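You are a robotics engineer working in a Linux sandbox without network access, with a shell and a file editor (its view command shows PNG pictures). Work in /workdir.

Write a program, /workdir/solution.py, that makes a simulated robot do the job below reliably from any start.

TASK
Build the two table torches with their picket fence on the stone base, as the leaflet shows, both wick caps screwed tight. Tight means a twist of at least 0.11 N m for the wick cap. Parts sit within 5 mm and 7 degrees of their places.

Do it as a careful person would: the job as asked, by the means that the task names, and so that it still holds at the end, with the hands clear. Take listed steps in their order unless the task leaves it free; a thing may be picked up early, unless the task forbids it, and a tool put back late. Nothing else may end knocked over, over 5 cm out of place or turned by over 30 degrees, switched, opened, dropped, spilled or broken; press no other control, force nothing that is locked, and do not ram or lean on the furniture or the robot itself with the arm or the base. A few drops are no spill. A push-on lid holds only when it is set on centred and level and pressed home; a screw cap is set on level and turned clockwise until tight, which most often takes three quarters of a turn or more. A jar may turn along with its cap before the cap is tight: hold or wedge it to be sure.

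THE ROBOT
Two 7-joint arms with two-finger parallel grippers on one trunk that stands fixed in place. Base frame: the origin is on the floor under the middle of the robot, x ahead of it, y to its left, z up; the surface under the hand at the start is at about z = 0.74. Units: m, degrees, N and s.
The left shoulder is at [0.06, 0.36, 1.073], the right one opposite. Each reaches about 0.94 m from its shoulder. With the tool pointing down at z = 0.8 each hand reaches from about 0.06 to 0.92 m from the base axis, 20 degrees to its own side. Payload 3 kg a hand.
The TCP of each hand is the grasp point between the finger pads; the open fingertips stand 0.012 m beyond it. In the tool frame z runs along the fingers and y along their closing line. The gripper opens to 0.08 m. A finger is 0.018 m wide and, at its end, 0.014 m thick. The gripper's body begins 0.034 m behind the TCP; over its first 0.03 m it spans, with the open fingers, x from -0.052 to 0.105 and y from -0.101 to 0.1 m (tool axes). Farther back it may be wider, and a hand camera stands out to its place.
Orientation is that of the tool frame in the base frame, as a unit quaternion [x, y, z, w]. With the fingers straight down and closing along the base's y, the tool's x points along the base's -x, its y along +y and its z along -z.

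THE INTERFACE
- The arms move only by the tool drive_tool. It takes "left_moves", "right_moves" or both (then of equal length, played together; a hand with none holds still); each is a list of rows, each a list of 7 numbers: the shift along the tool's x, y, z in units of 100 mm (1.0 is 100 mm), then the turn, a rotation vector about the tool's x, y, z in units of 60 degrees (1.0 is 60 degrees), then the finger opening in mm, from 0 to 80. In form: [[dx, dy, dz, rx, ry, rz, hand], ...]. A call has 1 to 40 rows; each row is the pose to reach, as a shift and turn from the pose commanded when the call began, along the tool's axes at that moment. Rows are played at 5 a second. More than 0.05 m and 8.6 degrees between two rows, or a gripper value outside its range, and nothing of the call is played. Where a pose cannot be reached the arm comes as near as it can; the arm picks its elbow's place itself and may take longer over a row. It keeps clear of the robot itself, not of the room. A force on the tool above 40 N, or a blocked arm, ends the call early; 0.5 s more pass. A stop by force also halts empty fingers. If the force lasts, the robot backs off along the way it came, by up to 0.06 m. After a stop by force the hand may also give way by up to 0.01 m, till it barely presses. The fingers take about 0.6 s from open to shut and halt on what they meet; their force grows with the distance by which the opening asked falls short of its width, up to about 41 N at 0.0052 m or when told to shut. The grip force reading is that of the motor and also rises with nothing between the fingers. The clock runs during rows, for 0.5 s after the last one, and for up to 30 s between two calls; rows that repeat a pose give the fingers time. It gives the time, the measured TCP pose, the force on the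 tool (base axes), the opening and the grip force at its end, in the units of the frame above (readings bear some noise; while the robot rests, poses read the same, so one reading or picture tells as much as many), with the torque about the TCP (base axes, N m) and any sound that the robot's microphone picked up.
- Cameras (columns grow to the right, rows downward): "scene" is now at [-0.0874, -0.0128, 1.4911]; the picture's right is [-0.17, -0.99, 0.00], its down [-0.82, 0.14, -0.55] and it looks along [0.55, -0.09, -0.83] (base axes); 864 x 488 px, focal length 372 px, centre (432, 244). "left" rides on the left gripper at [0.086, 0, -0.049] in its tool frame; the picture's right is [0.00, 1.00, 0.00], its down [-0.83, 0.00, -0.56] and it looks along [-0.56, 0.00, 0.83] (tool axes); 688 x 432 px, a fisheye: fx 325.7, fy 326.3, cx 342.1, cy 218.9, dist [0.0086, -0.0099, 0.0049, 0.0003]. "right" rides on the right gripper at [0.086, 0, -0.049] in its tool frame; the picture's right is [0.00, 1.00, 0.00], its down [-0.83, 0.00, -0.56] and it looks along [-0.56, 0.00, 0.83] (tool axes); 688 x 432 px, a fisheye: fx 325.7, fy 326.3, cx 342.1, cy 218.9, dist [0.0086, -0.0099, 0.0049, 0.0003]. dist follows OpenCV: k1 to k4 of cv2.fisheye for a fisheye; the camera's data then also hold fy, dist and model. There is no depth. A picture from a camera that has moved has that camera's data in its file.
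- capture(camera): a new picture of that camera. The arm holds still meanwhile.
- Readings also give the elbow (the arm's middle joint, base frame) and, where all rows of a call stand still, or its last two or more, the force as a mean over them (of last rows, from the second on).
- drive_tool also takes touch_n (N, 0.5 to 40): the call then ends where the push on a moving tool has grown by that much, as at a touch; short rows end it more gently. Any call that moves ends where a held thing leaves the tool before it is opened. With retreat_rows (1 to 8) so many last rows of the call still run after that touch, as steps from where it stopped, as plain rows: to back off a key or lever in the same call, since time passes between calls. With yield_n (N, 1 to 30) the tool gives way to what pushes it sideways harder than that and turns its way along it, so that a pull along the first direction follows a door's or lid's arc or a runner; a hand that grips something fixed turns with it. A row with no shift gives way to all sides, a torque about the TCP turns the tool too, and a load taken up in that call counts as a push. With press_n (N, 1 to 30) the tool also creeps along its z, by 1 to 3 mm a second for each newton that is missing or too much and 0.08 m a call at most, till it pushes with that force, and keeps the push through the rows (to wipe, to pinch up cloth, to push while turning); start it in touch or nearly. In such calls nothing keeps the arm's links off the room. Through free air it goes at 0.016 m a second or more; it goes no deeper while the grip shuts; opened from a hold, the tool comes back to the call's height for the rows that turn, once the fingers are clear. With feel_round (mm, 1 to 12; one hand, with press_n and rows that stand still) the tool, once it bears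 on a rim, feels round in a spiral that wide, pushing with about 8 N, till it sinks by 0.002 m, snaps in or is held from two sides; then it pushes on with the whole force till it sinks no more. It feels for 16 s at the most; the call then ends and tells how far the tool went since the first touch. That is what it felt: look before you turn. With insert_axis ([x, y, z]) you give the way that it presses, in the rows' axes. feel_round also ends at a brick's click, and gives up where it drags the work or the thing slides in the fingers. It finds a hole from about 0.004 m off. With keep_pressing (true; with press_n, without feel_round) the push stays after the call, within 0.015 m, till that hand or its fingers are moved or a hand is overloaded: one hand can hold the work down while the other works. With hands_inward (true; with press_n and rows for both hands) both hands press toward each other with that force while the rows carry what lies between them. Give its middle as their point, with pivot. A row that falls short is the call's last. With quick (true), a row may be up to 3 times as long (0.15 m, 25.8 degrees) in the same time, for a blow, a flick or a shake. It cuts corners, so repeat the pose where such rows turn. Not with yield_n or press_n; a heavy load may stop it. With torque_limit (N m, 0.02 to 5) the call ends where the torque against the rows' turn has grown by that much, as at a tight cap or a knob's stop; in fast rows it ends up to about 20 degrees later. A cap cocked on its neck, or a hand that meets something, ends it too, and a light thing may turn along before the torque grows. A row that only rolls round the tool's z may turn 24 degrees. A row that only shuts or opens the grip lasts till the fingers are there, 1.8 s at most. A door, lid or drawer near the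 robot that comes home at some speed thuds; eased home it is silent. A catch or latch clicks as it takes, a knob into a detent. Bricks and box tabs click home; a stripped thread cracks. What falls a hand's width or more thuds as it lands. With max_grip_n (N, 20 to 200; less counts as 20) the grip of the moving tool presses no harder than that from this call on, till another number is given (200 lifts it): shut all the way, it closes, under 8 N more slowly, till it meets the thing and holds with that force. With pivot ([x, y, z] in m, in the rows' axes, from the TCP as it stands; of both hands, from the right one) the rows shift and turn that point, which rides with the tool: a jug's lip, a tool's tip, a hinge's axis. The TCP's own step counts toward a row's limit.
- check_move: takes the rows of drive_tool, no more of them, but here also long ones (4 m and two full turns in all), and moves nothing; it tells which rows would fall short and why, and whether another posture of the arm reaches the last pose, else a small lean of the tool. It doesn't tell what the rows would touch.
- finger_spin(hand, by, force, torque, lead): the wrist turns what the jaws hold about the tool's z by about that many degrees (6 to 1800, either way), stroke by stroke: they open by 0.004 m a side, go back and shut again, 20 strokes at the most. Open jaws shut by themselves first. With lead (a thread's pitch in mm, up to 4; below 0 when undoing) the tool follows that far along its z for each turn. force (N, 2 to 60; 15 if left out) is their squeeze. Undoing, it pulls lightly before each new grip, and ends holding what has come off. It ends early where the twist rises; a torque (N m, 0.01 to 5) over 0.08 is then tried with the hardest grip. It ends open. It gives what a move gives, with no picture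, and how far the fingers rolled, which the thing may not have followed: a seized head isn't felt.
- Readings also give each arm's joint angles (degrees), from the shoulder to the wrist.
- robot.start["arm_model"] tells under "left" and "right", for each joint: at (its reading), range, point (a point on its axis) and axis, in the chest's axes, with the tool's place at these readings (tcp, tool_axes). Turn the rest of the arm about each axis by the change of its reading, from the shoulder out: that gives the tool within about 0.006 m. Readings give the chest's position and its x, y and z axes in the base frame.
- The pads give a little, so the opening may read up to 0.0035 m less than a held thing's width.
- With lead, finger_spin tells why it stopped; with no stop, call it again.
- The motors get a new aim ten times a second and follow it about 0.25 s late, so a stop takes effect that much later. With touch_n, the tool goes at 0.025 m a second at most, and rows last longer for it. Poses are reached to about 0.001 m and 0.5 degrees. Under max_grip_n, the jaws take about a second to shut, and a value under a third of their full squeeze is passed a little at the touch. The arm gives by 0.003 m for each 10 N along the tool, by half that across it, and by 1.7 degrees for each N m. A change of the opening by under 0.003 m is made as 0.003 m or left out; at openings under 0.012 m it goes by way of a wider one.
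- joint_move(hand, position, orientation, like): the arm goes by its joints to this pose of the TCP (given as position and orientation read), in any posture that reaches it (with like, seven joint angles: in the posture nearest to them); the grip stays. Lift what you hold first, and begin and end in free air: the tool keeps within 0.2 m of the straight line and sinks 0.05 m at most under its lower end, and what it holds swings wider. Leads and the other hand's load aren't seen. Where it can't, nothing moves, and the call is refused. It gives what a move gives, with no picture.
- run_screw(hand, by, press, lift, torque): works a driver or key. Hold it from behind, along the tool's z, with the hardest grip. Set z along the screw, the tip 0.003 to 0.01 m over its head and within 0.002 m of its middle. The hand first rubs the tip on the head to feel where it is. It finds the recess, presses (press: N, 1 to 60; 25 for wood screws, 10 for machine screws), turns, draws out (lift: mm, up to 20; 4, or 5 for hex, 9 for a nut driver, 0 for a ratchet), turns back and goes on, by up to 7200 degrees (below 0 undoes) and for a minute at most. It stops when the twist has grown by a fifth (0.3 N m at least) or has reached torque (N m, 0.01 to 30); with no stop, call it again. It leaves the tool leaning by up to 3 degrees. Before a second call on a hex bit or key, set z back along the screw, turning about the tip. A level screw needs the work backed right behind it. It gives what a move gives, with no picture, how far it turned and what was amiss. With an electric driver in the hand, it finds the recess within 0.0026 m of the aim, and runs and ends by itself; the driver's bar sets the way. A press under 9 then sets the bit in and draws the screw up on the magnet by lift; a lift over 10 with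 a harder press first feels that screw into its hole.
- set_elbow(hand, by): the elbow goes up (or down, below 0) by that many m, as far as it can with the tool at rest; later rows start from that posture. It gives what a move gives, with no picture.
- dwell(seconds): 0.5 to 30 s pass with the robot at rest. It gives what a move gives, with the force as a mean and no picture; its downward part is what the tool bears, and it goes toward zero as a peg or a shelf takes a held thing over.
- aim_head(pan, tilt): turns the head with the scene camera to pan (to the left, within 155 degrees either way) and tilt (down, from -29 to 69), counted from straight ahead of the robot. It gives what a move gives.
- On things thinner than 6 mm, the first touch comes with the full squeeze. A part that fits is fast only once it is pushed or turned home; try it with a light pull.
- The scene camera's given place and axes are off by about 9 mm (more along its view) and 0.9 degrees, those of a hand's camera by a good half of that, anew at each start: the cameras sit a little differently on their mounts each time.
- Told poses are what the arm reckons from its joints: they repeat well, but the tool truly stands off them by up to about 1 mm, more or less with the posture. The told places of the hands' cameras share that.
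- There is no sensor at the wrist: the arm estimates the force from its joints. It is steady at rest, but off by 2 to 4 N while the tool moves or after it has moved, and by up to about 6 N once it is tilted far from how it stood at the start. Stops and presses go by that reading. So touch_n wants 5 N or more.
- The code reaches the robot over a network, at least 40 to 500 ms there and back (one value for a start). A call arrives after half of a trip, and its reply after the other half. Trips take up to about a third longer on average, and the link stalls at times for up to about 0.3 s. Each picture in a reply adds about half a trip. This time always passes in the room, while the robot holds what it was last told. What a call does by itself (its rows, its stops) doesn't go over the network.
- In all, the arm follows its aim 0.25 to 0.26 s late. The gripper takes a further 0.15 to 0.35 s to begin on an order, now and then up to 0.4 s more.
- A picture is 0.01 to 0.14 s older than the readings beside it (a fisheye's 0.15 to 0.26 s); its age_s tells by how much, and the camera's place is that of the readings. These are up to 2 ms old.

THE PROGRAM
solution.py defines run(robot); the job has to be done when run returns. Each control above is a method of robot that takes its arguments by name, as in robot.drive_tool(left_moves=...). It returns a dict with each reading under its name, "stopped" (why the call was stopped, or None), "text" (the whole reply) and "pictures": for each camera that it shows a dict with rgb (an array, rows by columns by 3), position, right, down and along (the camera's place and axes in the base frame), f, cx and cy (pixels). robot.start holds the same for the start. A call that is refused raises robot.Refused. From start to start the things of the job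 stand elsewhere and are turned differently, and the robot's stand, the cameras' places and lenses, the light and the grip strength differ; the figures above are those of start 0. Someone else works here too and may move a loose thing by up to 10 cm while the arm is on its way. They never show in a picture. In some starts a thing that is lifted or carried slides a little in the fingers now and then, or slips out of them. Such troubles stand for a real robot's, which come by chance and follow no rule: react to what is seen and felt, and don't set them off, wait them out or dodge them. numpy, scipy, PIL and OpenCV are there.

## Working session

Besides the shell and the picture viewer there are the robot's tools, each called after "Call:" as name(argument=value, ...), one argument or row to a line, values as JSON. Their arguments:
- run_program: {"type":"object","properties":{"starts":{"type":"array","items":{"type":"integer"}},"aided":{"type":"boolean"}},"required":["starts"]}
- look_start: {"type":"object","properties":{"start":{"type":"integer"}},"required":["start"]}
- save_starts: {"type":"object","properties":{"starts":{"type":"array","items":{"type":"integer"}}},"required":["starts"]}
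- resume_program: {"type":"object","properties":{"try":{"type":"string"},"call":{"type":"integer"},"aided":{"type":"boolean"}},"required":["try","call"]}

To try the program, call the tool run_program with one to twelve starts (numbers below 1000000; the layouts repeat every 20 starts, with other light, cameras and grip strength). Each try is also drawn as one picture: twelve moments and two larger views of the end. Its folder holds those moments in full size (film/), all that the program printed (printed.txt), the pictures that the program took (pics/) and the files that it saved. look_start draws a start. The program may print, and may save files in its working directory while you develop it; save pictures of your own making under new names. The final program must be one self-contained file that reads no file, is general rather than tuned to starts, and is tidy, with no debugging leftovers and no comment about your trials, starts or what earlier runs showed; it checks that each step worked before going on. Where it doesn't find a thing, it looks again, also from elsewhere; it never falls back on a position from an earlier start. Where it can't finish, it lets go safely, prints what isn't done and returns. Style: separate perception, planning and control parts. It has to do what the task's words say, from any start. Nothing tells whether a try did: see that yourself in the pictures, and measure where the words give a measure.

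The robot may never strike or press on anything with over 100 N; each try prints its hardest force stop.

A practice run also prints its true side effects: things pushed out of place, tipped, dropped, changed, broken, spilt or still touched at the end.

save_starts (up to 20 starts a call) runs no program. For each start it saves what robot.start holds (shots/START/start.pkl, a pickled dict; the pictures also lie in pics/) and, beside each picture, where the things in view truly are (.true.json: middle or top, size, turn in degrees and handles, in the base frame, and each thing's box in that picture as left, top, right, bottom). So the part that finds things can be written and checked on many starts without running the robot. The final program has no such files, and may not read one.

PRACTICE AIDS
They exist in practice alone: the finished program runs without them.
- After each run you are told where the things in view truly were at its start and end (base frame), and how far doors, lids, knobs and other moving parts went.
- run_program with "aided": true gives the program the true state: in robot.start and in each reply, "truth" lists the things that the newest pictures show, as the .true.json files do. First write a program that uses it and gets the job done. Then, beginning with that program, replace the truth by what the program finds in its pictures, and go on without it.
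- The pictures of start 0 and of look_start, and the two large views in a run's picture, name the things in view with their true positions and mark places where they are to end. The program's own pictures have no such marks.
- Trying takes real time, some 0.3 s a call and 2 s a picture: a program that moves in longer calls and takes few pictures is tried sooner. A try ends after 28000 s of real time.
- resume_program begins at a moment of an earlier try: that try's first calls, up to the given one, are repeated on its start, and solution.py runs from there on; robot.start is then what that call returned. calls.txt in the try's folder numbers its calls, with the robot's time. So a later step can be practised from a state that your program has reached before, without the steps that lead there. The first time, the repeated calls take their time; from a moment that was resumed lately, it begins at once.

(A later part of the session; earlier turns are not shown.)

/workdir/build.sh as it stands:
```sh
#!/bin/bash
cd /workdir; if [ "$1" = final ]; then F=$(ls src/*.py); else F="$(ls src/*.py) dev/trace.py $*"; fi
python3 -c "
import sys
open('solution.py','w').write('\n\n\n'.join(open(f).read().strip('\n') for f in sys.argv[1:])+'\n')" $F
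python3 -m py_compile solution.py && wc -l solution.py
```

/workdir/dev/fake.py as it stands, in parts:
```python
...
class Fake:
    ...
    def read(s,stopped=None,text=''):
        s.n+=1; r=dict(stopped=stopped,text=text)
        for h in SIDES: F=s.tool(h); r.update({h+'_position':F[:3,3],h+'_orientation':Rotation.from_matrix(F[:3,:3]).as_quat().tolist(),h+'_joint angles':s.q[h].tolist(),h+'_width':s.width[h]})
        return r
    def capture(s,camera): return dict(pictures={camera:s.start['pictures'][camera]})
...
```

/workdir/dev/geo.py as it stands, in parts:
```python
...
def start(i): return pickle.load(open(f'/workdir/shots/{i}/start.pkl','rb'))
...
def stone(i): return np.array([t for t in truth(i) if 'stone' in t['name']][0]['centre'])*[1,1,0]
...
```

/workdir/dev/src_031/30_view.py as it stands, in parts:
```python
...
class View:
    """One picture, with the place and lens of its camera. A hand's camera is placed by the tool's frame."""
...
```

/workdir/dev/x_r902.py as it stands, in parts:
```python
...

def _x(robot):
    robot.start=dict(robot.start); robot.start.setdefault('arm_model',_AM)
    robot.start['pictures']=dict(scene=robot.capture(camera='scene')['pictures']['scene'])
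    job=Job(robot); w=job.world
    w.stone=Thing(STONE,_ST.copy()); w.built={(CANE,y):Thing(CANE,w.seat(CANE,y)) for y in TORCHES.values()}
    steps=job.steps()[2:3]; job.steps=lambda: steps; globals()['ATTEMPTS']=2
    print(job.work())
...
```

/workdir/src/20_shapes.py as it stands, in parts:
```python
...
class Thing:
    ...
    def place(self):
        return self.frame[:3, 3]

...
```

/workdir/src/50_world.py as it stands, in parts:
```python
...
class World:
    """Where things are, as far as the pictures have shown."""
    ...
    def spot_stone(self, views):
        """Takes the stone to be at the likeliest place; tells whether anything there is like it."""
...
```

```bash
cd /workdir; python3 - <<'E'
a=open('dev/x_r902.py').read(); b=open('dev/x_r908.py').read()
s=a.replace('_AM=','_AM2=',1).replace('_ST=','_ST2=',1).split('def _x')[0]+b
s=s.replace("def _x(robot):\n","def _x(robot):\n    global _AM,_ST\n    if sum(q[1] for q in (robot.start['left_position'],robot.start['right_position']))<9 and abs(_PICK(robot)): _AM,_ST=_AM2,_ST2\n")
s+='''
def _PICK(robot):
    w=World(); w.spot_stone([View(robot.capture(camera='scene')['pictures']['scene'])]); return w.stone.place[0]>.575
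'''
open('dev/x_r9.py','w').write(s)
E
./build.sh dev/x_r9.py
```

```text
2191 solution.py
```

Call:
resume_program(
  try="034_start902",
  call=114,
)

```text
start 902: the program ran to its end; ended at 460 s after 83 calls; force stops 0; side effects: none; picture: runs/037_start902/film.png
truly, at the start (base frame, m): small picket fence middle [0.499, 0.037, 0.779], turned -86.0 degrees; bamboo cane middle [0.576, 0.343, 0.816], turned -75.0 degrees; torch basket middle [0.467, 0.247, 0.784], turned -113.0 degrees; torch canister middle [0.54, -0.204, 0.773], turned -143.0 degrees; bamboo cane middle [0.592, 0.281, 0.816], turned -75.0 degrees; torch basket middle [0.498, 0.47, 0.784], turned 70.0 degrees; torch canister middle [0.534, -0.311, 0.773], turned -3.0 degrees; wick cap middle [0.696, -0.211, 0.756], turned 167.0 degrees; wick cap middle [0.614, -0.194, 0.756], turned -146.0 degrees; cane holder middle [0.584, 0.312, 0.755], turned -75.0 degrees; torch base stone middle [0.6, 0.03, 0.758], turned -90.0 degrees; pink rugby ball middle [0.75, 0.41, 0.796], turned -87.0 degrees; leaflet middle [0.911, -0.264, 0.873], turned -104.0 degrees
truly, at the end (base frame, m): small picket fence middle [0.597, 0.029, 0.815], turned -90.0 degrees; bamboo cane middle [0.6, -0.04, 0.818], turned -73.0 degrees; torch basket middle [0.467, 0.247, 0.784], turned -113.0 degrees; torch canister middle [0.54, -0.204, 0.773], turned -143.0 degrees; bamboo cane middle [0.6, 0.1, 0.818], turned -12.0 degrees; torch basket middle [0.498, 0.47, 0.784], turned 70.0 degrees; torch canister middle [0.534, -0.311, 0.773], turned -3.0 degrees; wick cap middle [0.696, -0.211, 0.756], turned 167.0 degrees; wick cap middle [0.614, -0.194, 0.756], turned -146.0 degrees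; cane holder middle [0.584, 0.312, 0.755], turned -75.0 degrees; pink rugby ball middle [0.75, 0.41, 0.796], turned -87.0 degrees; leaflet middle [0.911, -0.264, 0.873], turned -104.0 degrees
[]
```

```bash
cd /workdir; R=$(ls -d runs/037*); grep -v "capture\| fit " $R/log.txt | grep "#\|T p=\|PRINT\|Trace\|Error" | cut -c1-260
```

```text
[29 299] # find_parts ['basket -10,44', 'basket -13,22', 'canister -7,-34', 'canister -6,-23', 'cap 10,-24', 'cap 1,-22', 'fence lean 72 hd 179 z 3 -4,1'] cpu 40.9
[29 299] # map_room (3995, ['leaflet', 'ball'], array([-550.,  630.]), None) cpu 5.0
[29 299] # ready ('fence', None) cpu 0.0
[29 299] # ready ('fence', None) cpu 0.0
[29 299] # roll_over ('fence', ('left', array([511.3,  41. , 801.2]), np.float64(-180.70979592575588), 0, [[0.0, 0.0, -8.0], [-3.0, 0.0, -9.0], [-6.0, 0.0, -10.0], [-8.0, 0.0, -12.0], [-11.0, 0.0, -13.0], [-13.0, 0.0, -15.0], [-15.0, 0.0, -17.0], [-17.0, 0.0, 
[33 343]   l drive T p=[512.1  40.9 801.5] yaw -180.3 pit 0.0 w=0.0 F=[0.2, -0.4, 0.3] j=[10, 30, 23, 125, -24, 29, -128]
[34 346]   l drive T p=[495.1  40.5 782.4] yaw -180.3 pit -0.0 w=0.0 F=[0.8, 0.7, 0.1] j=[12, 32, 22, 127, -26, 26, -126]
[35 352]   l drive T p=[494.2  40.6 886.2] yaw -180.5 pit 0.0 w=0.0 F=[-0.2, -1.0, -1.8] j=[5, 17, 31, 129, -15, 37, -134]
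[37 356] # way_home (0, 0) cpu 0.0
[63 402] # find_parts ['fence -8,1', 'basket -10,44', 'basket -13,22', 'canister -7,-34', 'canister -6,-23', 'cap 1,-22', 'cap 10,-24'] cpu 4.5
[63 402] # map_room (4031, ['leaflet', 'ball'], array([-550.,  630.]), None) cpu 4.7
[63 402] # way_to_seat l fence at [-8.  1.] l0 y-89 p0 sk0 o30 -> [0. 0.] l0 y-89 p0 z0.846 cost 3.13 via 00 cpu 10.5
[66 422]   l drive T p=[504.4  40.1 810.3] yaw -90.2 pit -0.1 w=29.9 F=[-0.3, -1.1, 1.0] j=[6, 30, 28, 126, -27, 30, -36]
[68 424]   l drive T p=[504.4  40.1 810.4] yaw -89.5 pit -0.1 w=29.9 F=[-0.5, 0.3, 0.2] j=[6, 29, 28, 126, -27, 30, -35]
[68 424] # careful_carry -10,1,15 -13,-0,15 -13,-0,25 -2,-0,25 cpu 0.1
[77 447]   l drive T p=[578.8  28.8 846.6] yaw -90.0 pit -0.1 w=3.5 F=[0.5, -1.3, -0.7] j=[4, 34, 30, 111, -25, 42, -42] stopped in row 35 (left hand): the force on the tool changed by as much as was asked
[78 449]   l drive T p=[578.7  29.1 846.6] yaw -90.2 pit -0.2 w=3.5 F=[0.2, -1.1, -1.3] j=[4, 34, 30, 111, -24, 42, -42] stopped in row 4 (left hand): the force on the tool changed by as much as was asked
[78 449] # insert ('fence', 'foot-seat 0.4') cpu 0.4
[82 456] # way_home (0, 0) cpu 0.0
[83 459] PRINT []
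```

```bash
cd /workdir && ./build.sh final && wc -l solution.py && awk 'length>120' solution.py | head && (python3 -m pyflakes solution.py 2>&1 | head) ; python3 -c "import ast;ast.parse(open('solution.py').read())"; grep -n -i "trace\|debug\|resume\|truth\|open(" solution.py | head; cp solution.py dev/final_038.py; rm -rf dev/src_038; cp -r src dev/src_038
```

```text
2105 solution.py
2105 solution.py
python3.13: No module named pyflakes
87:def trace(corners, spacing):
144:        traces = [trace(line, self.spacing) for line in lines]
145:        points, directions = (np.concatenate(part) for part in zip(*traces))
627:    rim, directions = trace(corners, 0.012)
```

```bash
cd /workdir/dev && (timeout 150 python3 -u fake.py 0 029_start706 2>&1 | tail -20)
```

```text
layout 029_start706
  -> DONE 212 calls 19s
```

Call:
run_program(
  starts=[1001,1003,1004,1007,1009,1010,1012,1015,1016,1019],
)

```text
start 1001: the program ran to its end; ended at 888 s after 366 calls; force stops 0; side effects: none; picture: runs/038_start1001/film.png
truly, at the start (base frame, m): small picket fence middle [0.301, 0.04, 0.779], turned 94.0 degrees; bamboo cane middle [0.432, 0.292, 0.816], turned -107.0 degrees; torch basket middle [0.42, 0.431, 0.784], turned 154.0 degrees; torch canister middle [0.423, -0.15, 0.773], turned -3.0 degrees; bamboo cane middle [0.413, 0.231, 0.816], turned -107.0 degrees; torch basket middle [0.314, 0.288, 0.784], turned -145.0 degrees; torch canister middle [0.308, -0.182, 0.773], turned 178.0 degrees; wick cap middle [0.514, -0.219, 0.756], turned -24.0 degrees; wick cap middle [0.345, -0.12, 0.756], turned 125.0 degrees; leaflet middle [0.748, -0.193, 0.873], turned -103.0 degrees; cane holder middle [0.423, 0.262, 0.755], turned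 -107.0 degrees; pink rugby ball middle [0.6, 0.41, 0.796], turned -87.0 degrees; torch base stone middle [0.45, 0.03, 0.758], turned -90.0 degrees
truly, at the end (base frame, m): small picket fence middle [0.448, 0.03, 0.815], turned -90.0 degrees; bamboo cane middle [0.45, 0.1, 0.818], turned -149.0 degrees; torch basket middle [0.449, 0.1, 0.91], turned 154.0 degrees; torch canister middle [0.449, 0.099, 0.944], turned -63.0 degrees; bamboo cane middle [0.45, -0.039, 0.818], turned -105.0 degrees; torch basket middle [0.45, -0.039, 0.91], turned -159.0 degrees; torch canister middle [0.45, -0.039, 0.944], turned -63.0 degrees; wick cap middle [0.45, -0.039, 0.983], turned -123.0 degrees; wick cap middle [0.449, 0.099, 0.983], turned 66.0 degrees; pink rugby ball middle [0.6, 0.41, 0.796], turned -87.0 degrees; cane holder middle [0.423, 0.262, 0.755], turned -107.0 degrees; leaflet middle [0.748, -0.193, 0.873], turned -103.0 degrees
Trying to fit the left cap: stopped in row 10 (right hand): the held thing left the tool; the commanded pose is now the measured one.
Trying to fit the right cap: stopped in row 6 (right hand): the held thing left the tool; the commanded pose is now the measured one.
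Both torches are built and their caps are tight.

start 1003: the program ran to its end; ended at 869 s after 333 calls; force stops 0; side effects: none; picture: runs/038_start1003/film.png
truly, at the start (base frame, m): small picket fence middle [0.38, 0.001, 0.779], turned 84.0 degrees; bamboo cane middle [0.507, 0.246, 0.816], turned -71.0 degrees; torch basket middle [0.396, 0.181, 0.784], turned -142.0 degrees; torch canister middle [0.484, -0.308, 0.773], turned 120.0 degrees; bamboo cane middle [0.527, 0.185, 0.816], turned -71.0 degrees; torch basket middle [0.394, 0.297, 0.784], turned -5.0 degrees; torch canister middle [0.389, -0.215, 0.773], turned -81.0 degrees; wick cap middle [0.474, -0.402, 0.756], turned -50.0 degrees; wick cap middle [0.316, -0.344, 0.756], turned -144.0 degrees; pink rugby ball middle [0.65, 0.36, 0.796], turned -87.0 degrees; leaflet middle [0.833, -0.289, 0.873], turned -78.0 degrees; cane holder middle [0.517, 0.216, 0.755], turned -71.0 degrees; torch base stone middle [0.5, -0.02, 0.758], turned -90.0 degrees
truly, at the end (base frame, m): small picket fence middle [0.498, -0.02, 0.815], turned -90.0 degrees; bamboo cane middle [0.5, -0.09, 0.818], turned -72.0 degrees; torch basket middle [0.501, 0.049, 0.91], turned -142.0 degrees; torch canister middle [0.5, 0.049, 0.944], turned 120.0 degrees; bamboo cane middle [0.5, 0.05, 0.818], turned -12.0 degrees; torch basket middle [0.499, -0.09, 0.91], turned -20.0 degrees; torch canister middle [0.5, -0.09, 0.944], turned -96.0 degrees; wick cap middle [0.5, 0.049, 0.983], turned -65.0 degrees; wick cap middle [0.5, -0.09, 0.983], turned -144.0 degrees; pink rugby ball middle [0.65, 0.36, 0.796], turned -87.0 degrees; cane holder middle [0.517, 0.215, 0.755], turned -71.0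 degrees; leaflet middle [0.833, -0.289, 0.873], turned -78.0 degrees
Trying to fit the left basket: the basket is no longer where it was.
Both torches are built and their caps are tight.

start 1004: the program ran to its end; ended at 826 s after 354 calls; force stops 0; side effects: none; picture: runs/038_start1004/film.png
truly, at the start (base frame, m): small picket fence middle [0.471, -0.098, 0.779], turned 100.0 degrees; bamboo cane middle [0.593, 0.265, 0.816], turned -89.0 degrees; torch basket middle [0.496, 0.202, 0.784], turned -146.0 degrees; torch canister middle [0.768, 0.098, 0.773], turned 66.0 degrees; bamboo cane middle [0.595, 0.201, 0.816], turned -89.0 degrees; torch basket middle [0.552, 0.392, 0.784], turned -140.0 degrees; torch canister middle [0.674, -0.215, 0.773], turned -16.0 degrees; wick cap middle [0.486, -0.314, 0.756], turned -171.0 degrees; wick cap middle [0.465, -0.248, 0.756], turned -85.0 degrees; cane holder middle [0.594, 0.233, 0.755], turned -89.0 degrees; torch base stone middle [0.6, 0.03, 0.758], turned -90.0 degrees; pink rugby ball middle [0.75, 0.41, 0.796], turned -87.0 degrees
truly, at the end (base frame, m): small picket fence middle [0.598, 0.03, 0.815], turned -90.0 degrees; bamboo cane middle [0.6, -0.04, 0.818], turned -89.0 degrees; torch basket middle [0.6, 0.1, 0.91], turned -146.0 degrees; torch canister middle [0.823, -0.37, 0.761], turned -78.0 degrees; bamboo cane middle [0.6, 0.1, 0.818], turned -14.0 degrees; torch basket middle [0.601, -0.04, 0.91], turned -139.0 degrees; torch canister middle [0.599, 0.1, 0.944], turned -16.0 degrees; wick cap middle [0.486, -0.314, 0.756], turned -171.0 degrees; wick cap middle [0.465, -0.248, 0.756], turned -85.0 degrees; pink rugby ball middle [0.75, 0.41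, 0.796], turned -87.0 degrees; cane holder middle [0.594, 0.233, 0.755], turned -89.0 degrees
Trying to fit the right canister: the canister is no longer where it was.
Trying to fit the right canister: there is no clear way for the canister.
Trying to fit the right canister: there is no clear way for the canister.
Trying to fit the right canister: there is no clear way for the canister.
Trying to fit the right canister: there is no clear way for the canister.
Trying to fit the right canister: there is no clear way for the canister.
Trying to fit the right canister: there is no clear way for the canister.
Trying to fit the right canister: stopped in row 10 (right hand): the held thing left the tool; the commanded pose is now the measured one.
Not done: fit the right canister, fit the left cap, tighten the left cap, fit the right cap, tighten the right cap.

start 1007: the program ran to its end; ended at 923 s after 368 calls; force stops 0; side effects: none; picture: runs/038_start1007/film.png
truly, at the start (base frame, m): small picket fence middle [0.382, -0.015, 0.779], turned -96.0 degrees; bamboo cane middle [0.548, 0.245, 0.816], turned -84.0 degrees; torch basket middle [0.455, 0.257, 0.784], turned -139.0 degrees; torch canister middle [0.571, -0.242, 0.773], turned -3.0 degrees; bamboo cane middle [0.554, 0.181, 0.816], turned -84.0 degrees; torch basket middle [0.421, 0.359, 0.784], turned 91.0 degrees; torch canister middle [0.666, -0.237, 0.773], turned -78.0 degrees; wick cap middle [0.454, 0.067, 0.756], turned -47.0 degrees; wick cap middle [0.449, -0.009, 0.756], turned 69.0 degrees; cane holder middle [0.551, 0.213, 0.755], turned -84.0 degrees; pink rugby ball middle [0.7, 0.36, 0.796], turned -87.0 degrees; torch base stone middle [0.55, -0.02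, 0.758], turned -90.0 degrees
truly, at the end (base frame, m): small picket fence middle [0.548, -0.021, 0.815], turned -90.0 degrees; bamboo cane middle [0.551, -0.09, 0.818], turned -79.0 degrees; torch basket middle [0.551, -0.09, 0.91], turned -135.0 degrees; torch canister middle [0.551, -0.089, 0.944], turned -3.0 degrees; bamboo cane middle [0.55, 0.049, 0.818], turned -25.0 degrees; torch basket middle [0.55, 0.049, 0.91], turned 124.0 degrees; torch canister middle [0.551, 0.048, 0.944], turned -79.0 degrees; wick cap middle [0.551, -0.089, 0.983], turned -47.0 degrees; wick cap middle [0.551, 0.048, 0.983], turned 53.0 degrees; pink rugby ball middle [0.7, 0.36, 0.796], turned -87.0 degrees; cane holder middle [0.551, 0.213, 0.755], turned -84.0 degrees; leaflet middle [0.898, -0.285, 0.873], turned -91.0 degrees
Trying to fit the left basket: stopped in row 5 (left hand): the held thing left the tool; the commanded pose is now the measured one.
Trying to fit the right basket: stopped in row 5 (left hand): the held thing left the tool; the commanded pose is now the measured one.
Both torches are built and their caps are tight.

start 1009: the program ran to its end; ended at 1193 s after 448 calls; force stops 0; side effects: tt cane0 on the floor; picture: runs/038_start1009/film.png
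truly, at the start (base frame, m): small picket fence middle [0.361, -0.092, 0.779], turned -115.0 degrees; bamboo cane middle [0.491, 0.288, 0.816], turned -52.0 degrees; torch basket middle [0.397, 0.351, 0.784], turned 173.0 degrees; torch canister middle [0.473, -0.374, 0.773], turned -8.0 degrees; bamboo cane middle [0.53, 0.237, 0.816], turned -52.0 degrees; torch basket middle [0.516, 0.394, 0.784], turned -42.0 degrees; torch canister middle [0.601, -0.158, 0.773], turned 38.0 degrees; wick cap middle [0.619, 0.053, 0.756], turned -124.0 degrees; wick cap middle [0.461, -0.264, 0.756], turned -57.0 degrees; pink rugby ball middle [0.65, 0.41, 0.796], turned -87.0 degrees; cane holder middle [0.51, 0.263, 0.755], turned -52.0 degrees; torch base stone middle [0.5, 0.03, 0.758], turned -90.0 degrees; leaflet middle [0.781, -0.202, 0.873], turned -90.0 degrees
truly, at the end (base frame, m): small picket fence middle [0.361, -0.092, 0.779], turned -115.0 degrees; bamboo cane middle [-0.112, 0.342, 0.01], turned 64.0 degrees; torch basket middle [0.397, 0.351, 0.784], turned 173.0 degrees; torch canister middle [0.473, -0.374, 0.773], turned -8.0 degrees; bamboo cane middle [0.5, 0.099, 0.818], turned -83.0 degrees; torch basket middle [0.516, 0.394, 0.784], turned -42.0 degrees; torch canister middle [0.65, -0.12, 0.773], turned 41.0 degrees; wick cap middle [0.588, -0.313, 0.752], turned 75.0 degrees; wick cap middle [0.461, -0.264, 0.756], turned -57.0 degrees; pink rugby ball middle [0.65, 0.41, 0.796], turned -87.0 degrees; cane holder middle [0.51, 0.263, 0.755], turned -52.0 degrees; leaflet middle [0.781, -0.202, 0.873], turned -90.0 degrees
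Trying to fit the left cane: stopped in row 9 (right hand): the held thing left the tool; the commanded pose is now the measured one.
Trying to fit the left cane: stopped in row 6 (left hand): the held thing left the tool; the commanded pose is now the measured one.
Trying to fit the right cane: no cane is to be seen.
Trying to fit the right cane: no cane is to be seen.
Trying to fit the right cane: no cane is to be seen.
Trying to fit the right cane: no cane is to be seen.
Trying to fit the right cane: no cane is to be seen.
Trying to fit the right cane: no cane is to be seen.
Trying to fit the right cane: no cane is to be seen.
Trying to fit the right cane: no cane is to be seen.
Not done: fit the right cane, fit the picket fence, fit the left basket, fit the right basket, fit the left canister, fit the right canister, fit the left cap, tighten the left cap, fit the right cap, tighten the right cap.

start 1010: the program ran to its end; ended at 1303 s after 484 calls; force stops 0; side effects: none; picture: runs/038_start1010/film.png
truly, at the start (base frame, m): small picket fence middle [0.365, 0.051, 0.779], turned -83.0 degrees; bamboo cane middle [0.437, 0.358, 0.816], turned -83.0 degrees; torch basket middle [0.486, 0.212, 0.784], turned 98.0 degrees; torch canister middle [0.492, -0.368, 0.773], turned 122.0 degrees; bamboo cane middle [0.444, 0.294, 0.816], turned -83.0 degrees; torch basket middle [0.351, 0.243, 0.784], turned -12.0 degrees; torch canister middle [0.571, -0.171, 0.773], turned -79.0 degrees; wick cap middle [0.472, -0.142, 0.756], turned 148.0 degrees; wick cap middle [0.426, -0.286, 0.756], turned -84.0 degrees; leaflet middle [0.776, -0.177, 0.873], turned -92.0 degrees; cane holder middle [0.44, 0.326, 0.755], turned -83.0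 degrees; torch base stone middle [0.5, 0.03, 0.758], turned -90.0 degrees; pink rugby ball middle [0.65, 0.41, 0.796], turned -87.0 degrees
truly, at the end (base frame, m): small picket fence middle [0.498, 0.03, 0.815], turned -90.0 degrees; bamboo cane middle [0.501, -0.04, 0.818], turned -83.0 degrees; torch basket middle [0.501, 0.099, 0.91], turned 142.0 degrees; torch canister middle [0.501, -0.04, 0.944], turned -85.0 degrees; bamboo cane middle [0.5, 0.1, 0.818], turned -23.0 degrees; torch basket middle [0.501, -0.04, 0.91], turned -102.0 degrees; torch canister middle [0.501, 0.099, 0.944], turned -63.0 degrees; wick cap middle [0.501, -0.04, 0.983], turned 89.0 degrees; wick cap middle [0.501, 0.099, 0.983], turned -84.0 degrees; pink rugby ball middle [0.65, 0.41, 0.796], turned -87.0 degrees; cane holder middle [0.44, 0.326, 0.755], turned -83.0 degrees; leaflet middle [0.776, -0.177, 0.873], turned -92.0 degrees
Trying to fit the left canister: stopped in row 14 (right hand): the held thing left the tool; the commanded pose is now the measured one.
Trying to fit the right canister: stopped in row 6 (right hand): the held thing left the tool; the commanded pose is now the measured one.
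Trying to fit the right canister: stopped in row 14 (right hand): the held thing left the tool; the commanded pose is now the measured one.
Both torches are built and their caps are tight.

start 1012: the program ran to its end; ended at 764 s after 306 calls; force stops 0; side effects: none; picture: runs/038_start1012/film.png
truly, at the start (base frame, m): small picket fence middle [0.37, -0.051, 0.779], turned 71.0 degrees; bamboo cane middle [0.493, 0.275, 0.816], turned -94.0 degrees; torch basket middle [0.354, 0.124, 0.784], turned 68.0 degrees; torch canister middle [0.45, -0.383, 0.773], turned 162.0 degrees; bamboo cane middle [0.489, 0.211, 0.816], turned -94.0 degrees; torch basket middle [0.393, 0.225, 0.784], turned 129.0 degrees; torch canister middle [0.446, -0.202, 0.773], turned 27.0 degrees; wick cap middle [0.561, -0.157, 0.756], turned 10.0 degrees; wick cap middle [0.455, -0.282, 0.756], turned -42.0 degrees; torch base stone middle [0.5, 0.03, 0.758], turned -90.0 degrees; cane holder middle [0.491, 0.243, 0.755], turned -94.0 degrees; pink rugby ball middle [0.65, 0.41, 0.796], turned -87.0 degrees; leaflet middle [0.814, -0.25, 0.873], turned -107.0 degrees
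truly, at the end (base frame, m): small picket fence middle [0.498, 0.03, 0.815], turned -90.0 degrees; bamboo cane middle [0.5, -0.04, 0.818], turned -99.0 degrees; torch basket middle [0.499, 0.1, 0.91], turned 37.0 degrees; torch canister middle [0.499, 0.1, 0.944], turned 72.0 degrees; bamboo cane middle [0.499, 0.1, 0.818], turned -11.0 degrees; torch basket middle [0.5, -0.04, 0.91], turned 165.0 degrees; torch canister middle [0.499, -0.039, 0.944], turned 27.0 degrees; wick cap middle [0.499, 0.1, 0.983], turned -79.0 degrees; wick cap middle [0.499, -0.039, 0.983], turned -49.0 degrees; pink rugby ball middle [0.65, 0.41, 0.796], turned -87.0 degrees; cane holder middle [0.491, 0.243, 0.755], turned -94.0 degrees; leaflet middle [0.814, -0.25, 0.873], turned -107.0 degrees
Both torches are built and their caps are tight.

start 1015: the program ran to its end; ended at 756 s after 299 calls; force stops 0; side effects: none; picture: runs/038_start1015/film.png
truly, at the start (base frame, m): small picket fence middle [0.421, -0.027, 0.779], turned -82.0 degrees; bamboo cane middle [0.579, 0.216, 0.816], turned -108.0 degrees; torch basket middle [0.426, 0.216, 0.784], turned 129.0 degrees; torch canister middle [0.628, -0.183, 0.773], turned -17.0 degrees; bamboo cane middle [0.559, 0.155, 0.816], turned -108.0 degrees; torch basket middle [0.544, 0.356, 0.784], turned -30.0 degrees; torch canister middle [0.458, -0.422, 0.773], turned 13.0 degrees; wick cap middle [0.39, -0.255, 0.756], turned 32.0 degrees; wick cap middle [0.631, -0.335, 0.756], turned -133.0 degrees; cane holder middle [0.569, 0.186, 0.755], turned -108.0 degrees; torch base stone middle [0.55, -0.02, 0.758], turned -90.0 degrees; pink rugby ball middle [0.7, 0.36, 0.796], turned -87.0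 degrees
truly, at the end (base frame, m): small picket fence middle [0.548, -0.019, 0.815], turned -90.0 degrees; bamboo cane middle [0.55, -0.09, 0.818], turned -107.0 degrees; torch basket middle [0.55, 0.051, 0.91], turned 129.0 degrees; torch canister middle [0.55, 0.05, 0.944], turned -3.0 degrees; bamboo cane middle [0.55, 0.05, 0.818], turned -16.0 degrees; torch basket middle [0.55, -0.09, 0.91], turned -30.0 degrees; torch canister middle [0.549, -0.09, 0.944], turned -16.0 degrees; wick cap middle [0.549, -0.09, 0.983], turned -27.0 degrees; wick cap middle [0.55, 0.049, 0.983], turned -134.0 degrees; pink rugby ball middle [0.7, 0.36, 0.796], turned -87.0 degrees; cane holder middle [0.569, 0.186, 0.755], turned -108.0 degrees; leaflet middle [0.862, -0.247, 0.873], turned -97.0 degrees
Both torches are built and their caps are tight.

start 1016: the program ran to its end; ended at 1316 s after 506 calls; force stops 0; side effects: none; picture: runs/038_start1016/film.png
truly, at the start (base frame, m): small picket fence middle [0.476, -0.005, 0.779], turned -96.0 degrees; bamboo cane middle [0.617, 0.33, 0.816], turned -96.0 degrees; torch basket middle [0.522, 0.303, 0.784], turned 71.0 degrees; torch canister middle [0.601, -0.178, 0.773], turned -14.0 degrees; bamboo cane middle [0.611, 0.266, 0.816], turned -96.0 degrees; torch basket middle [0.45, 0.197, 0.784], turned -171.0 degrees; torch canister middle [0.479, -0.373, 0.773], turned -39.0 degrees; wick cap middle [0.452, -0.252, 0.756], turned -137.0 degrees; wick cap middle [0.628, -0.288, 0.756], turned -146.0 degrees; cane holder middle [0.614, 0.298, 0.755], turned -96.0 degrees; torch base stone middle [0.6, 0.03, 0.758], turned -90.0 degrees; pink rugby ball middle [0.75, 0.41, 0.796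], turned -87.0 degrees; leaflet middle [0.913, -0.233, 0.873], turned -76.0 degrees
truly, at the end (base frame, m): small picket fence middle [0.598, 0.031, 0.815], turned -90.0 degrees; bamboo cane middle [0.6, 0.1, 0.818], turned -98.0 degrees; torch basket middle [0.601, -0.04, 0.91], turned 71.0 degrees; torch canister middle [0.599, 0.1, 0.944], turned -59.0 degrees; bamboo cane middle [0.601, -0.04, 0.818], turned -51.0 degrees; torch basket middle [0.6, 0.1, 0.91], turned -170.0 degrees; torch canister middle [0.6, -0.041, 0.944], turned 167.0 degrees; wick cap middle [0.599, 0.1, 0.983], turned -137.0 degrees; wick cap middle [0.6, -0.041, 0.983], turned 169.0 degrees; cane holder middle [0.614, 0.298, 0.755], turned -96.0 degrees; pink rugby ball middle [0.75, 0.41, 0.796], turned -87.0 degrees; leaflet middle [0.913, -0.233, 0.873], turned -76.0 degrees
Trying to fit the left cane: stopped in row 6 (left hand): the held thing left the tool; the commanded pose is now the measured one.
Trying to fit the left cane: stopped in row 4 (left hand): the held thing left the tool; the commanded pose is now the measured one.
Trying to fit the left canister: stopped in row 5 (right hand): the held thing left the tool; the commanded pose is now the measured one.
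Trying to fit the right canister: stopped in row 5 (right hand): the held thing left the tool; the commanded pose is now the measured one.
Both torches are built and their caps are tight.

start 1019: the program ran to its end; ended at 866 s after 355 calls; force stops 0; side effects: none; picture: runs/038_start1019/film.png
truly, at the start (base frame, m): small picket fence middle [0.449, 0.081, 0.779], turned -94.0 degrees; bamboo cane middle [0.623, 0.286, 0.816], turned -91.0 degrees; torch basket middle [0.614, 0.426, 0.784], turned 43.0 degrees; torch canister middle [0.521, -0.164, 0.773], turned 164.0 degrees; bamboo cane middle [0.622, 0.222, 0.816], turned -91.0 degrees; torch basket middle [0.505, 0.293, 0.784], turned -12.0 degrees; torch canister middle [0.695, -0.179, 0.773], turned -136.0 degrees; wick cap middle [0.548, -0.295, 0.756], turned 36.0 degrees; wick cap middle [0.568, -0.4, 0.756], turned -153.0 degrees; cane holder middle [0.622, 0.254, 0.755], turned -91.0 degrees; pink rugby ball middle [0.749, 0.412, 0.796], turned -88.0 degrees; leaflet middle [0.913, -0.204, 0.873], turned -75.0 degrees; torch base stone middle [0.6, 0.03, 0.758], turned -90.0 degrees
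truly, at the end (base frame, m): small picket fence middle [0.598, 0.03, 0.815], turned -90.0 degrees; bamboo cane middle [0.6, -0.04, 0.818], turned -93.0 degrees; torch basket middle [0.6, -0.039, 0.91], turned 57.0 degrees; torch canister middle [0.6, -0.04, 0.944], turned 164.0 degrees; bamboo cane middle [0.6, 0.1, 0.818], turned 11.0 degrees; torch basket middle [0.6, 0.1, 0.91], turned -12.0 degrees; torch canister middle [0.6, 0.099, 0.944], turned -136.0 degrees; wick cap middle [0.6, 0.099, 0.983], turned -54.0 degrees; wick cap middle [0.6, -0.04, 0.983], turned 27.0 degrees; pink rugby ball middle [0.749, 0.412, 0.796], turned -88.0 degrees; cane holder middle [0.622, 0.254, 0.755], turned -91.0 degrees
Trying to fit the picket fence: the fence is no longer where it was.
Both torches are built and their caps are tight.
```

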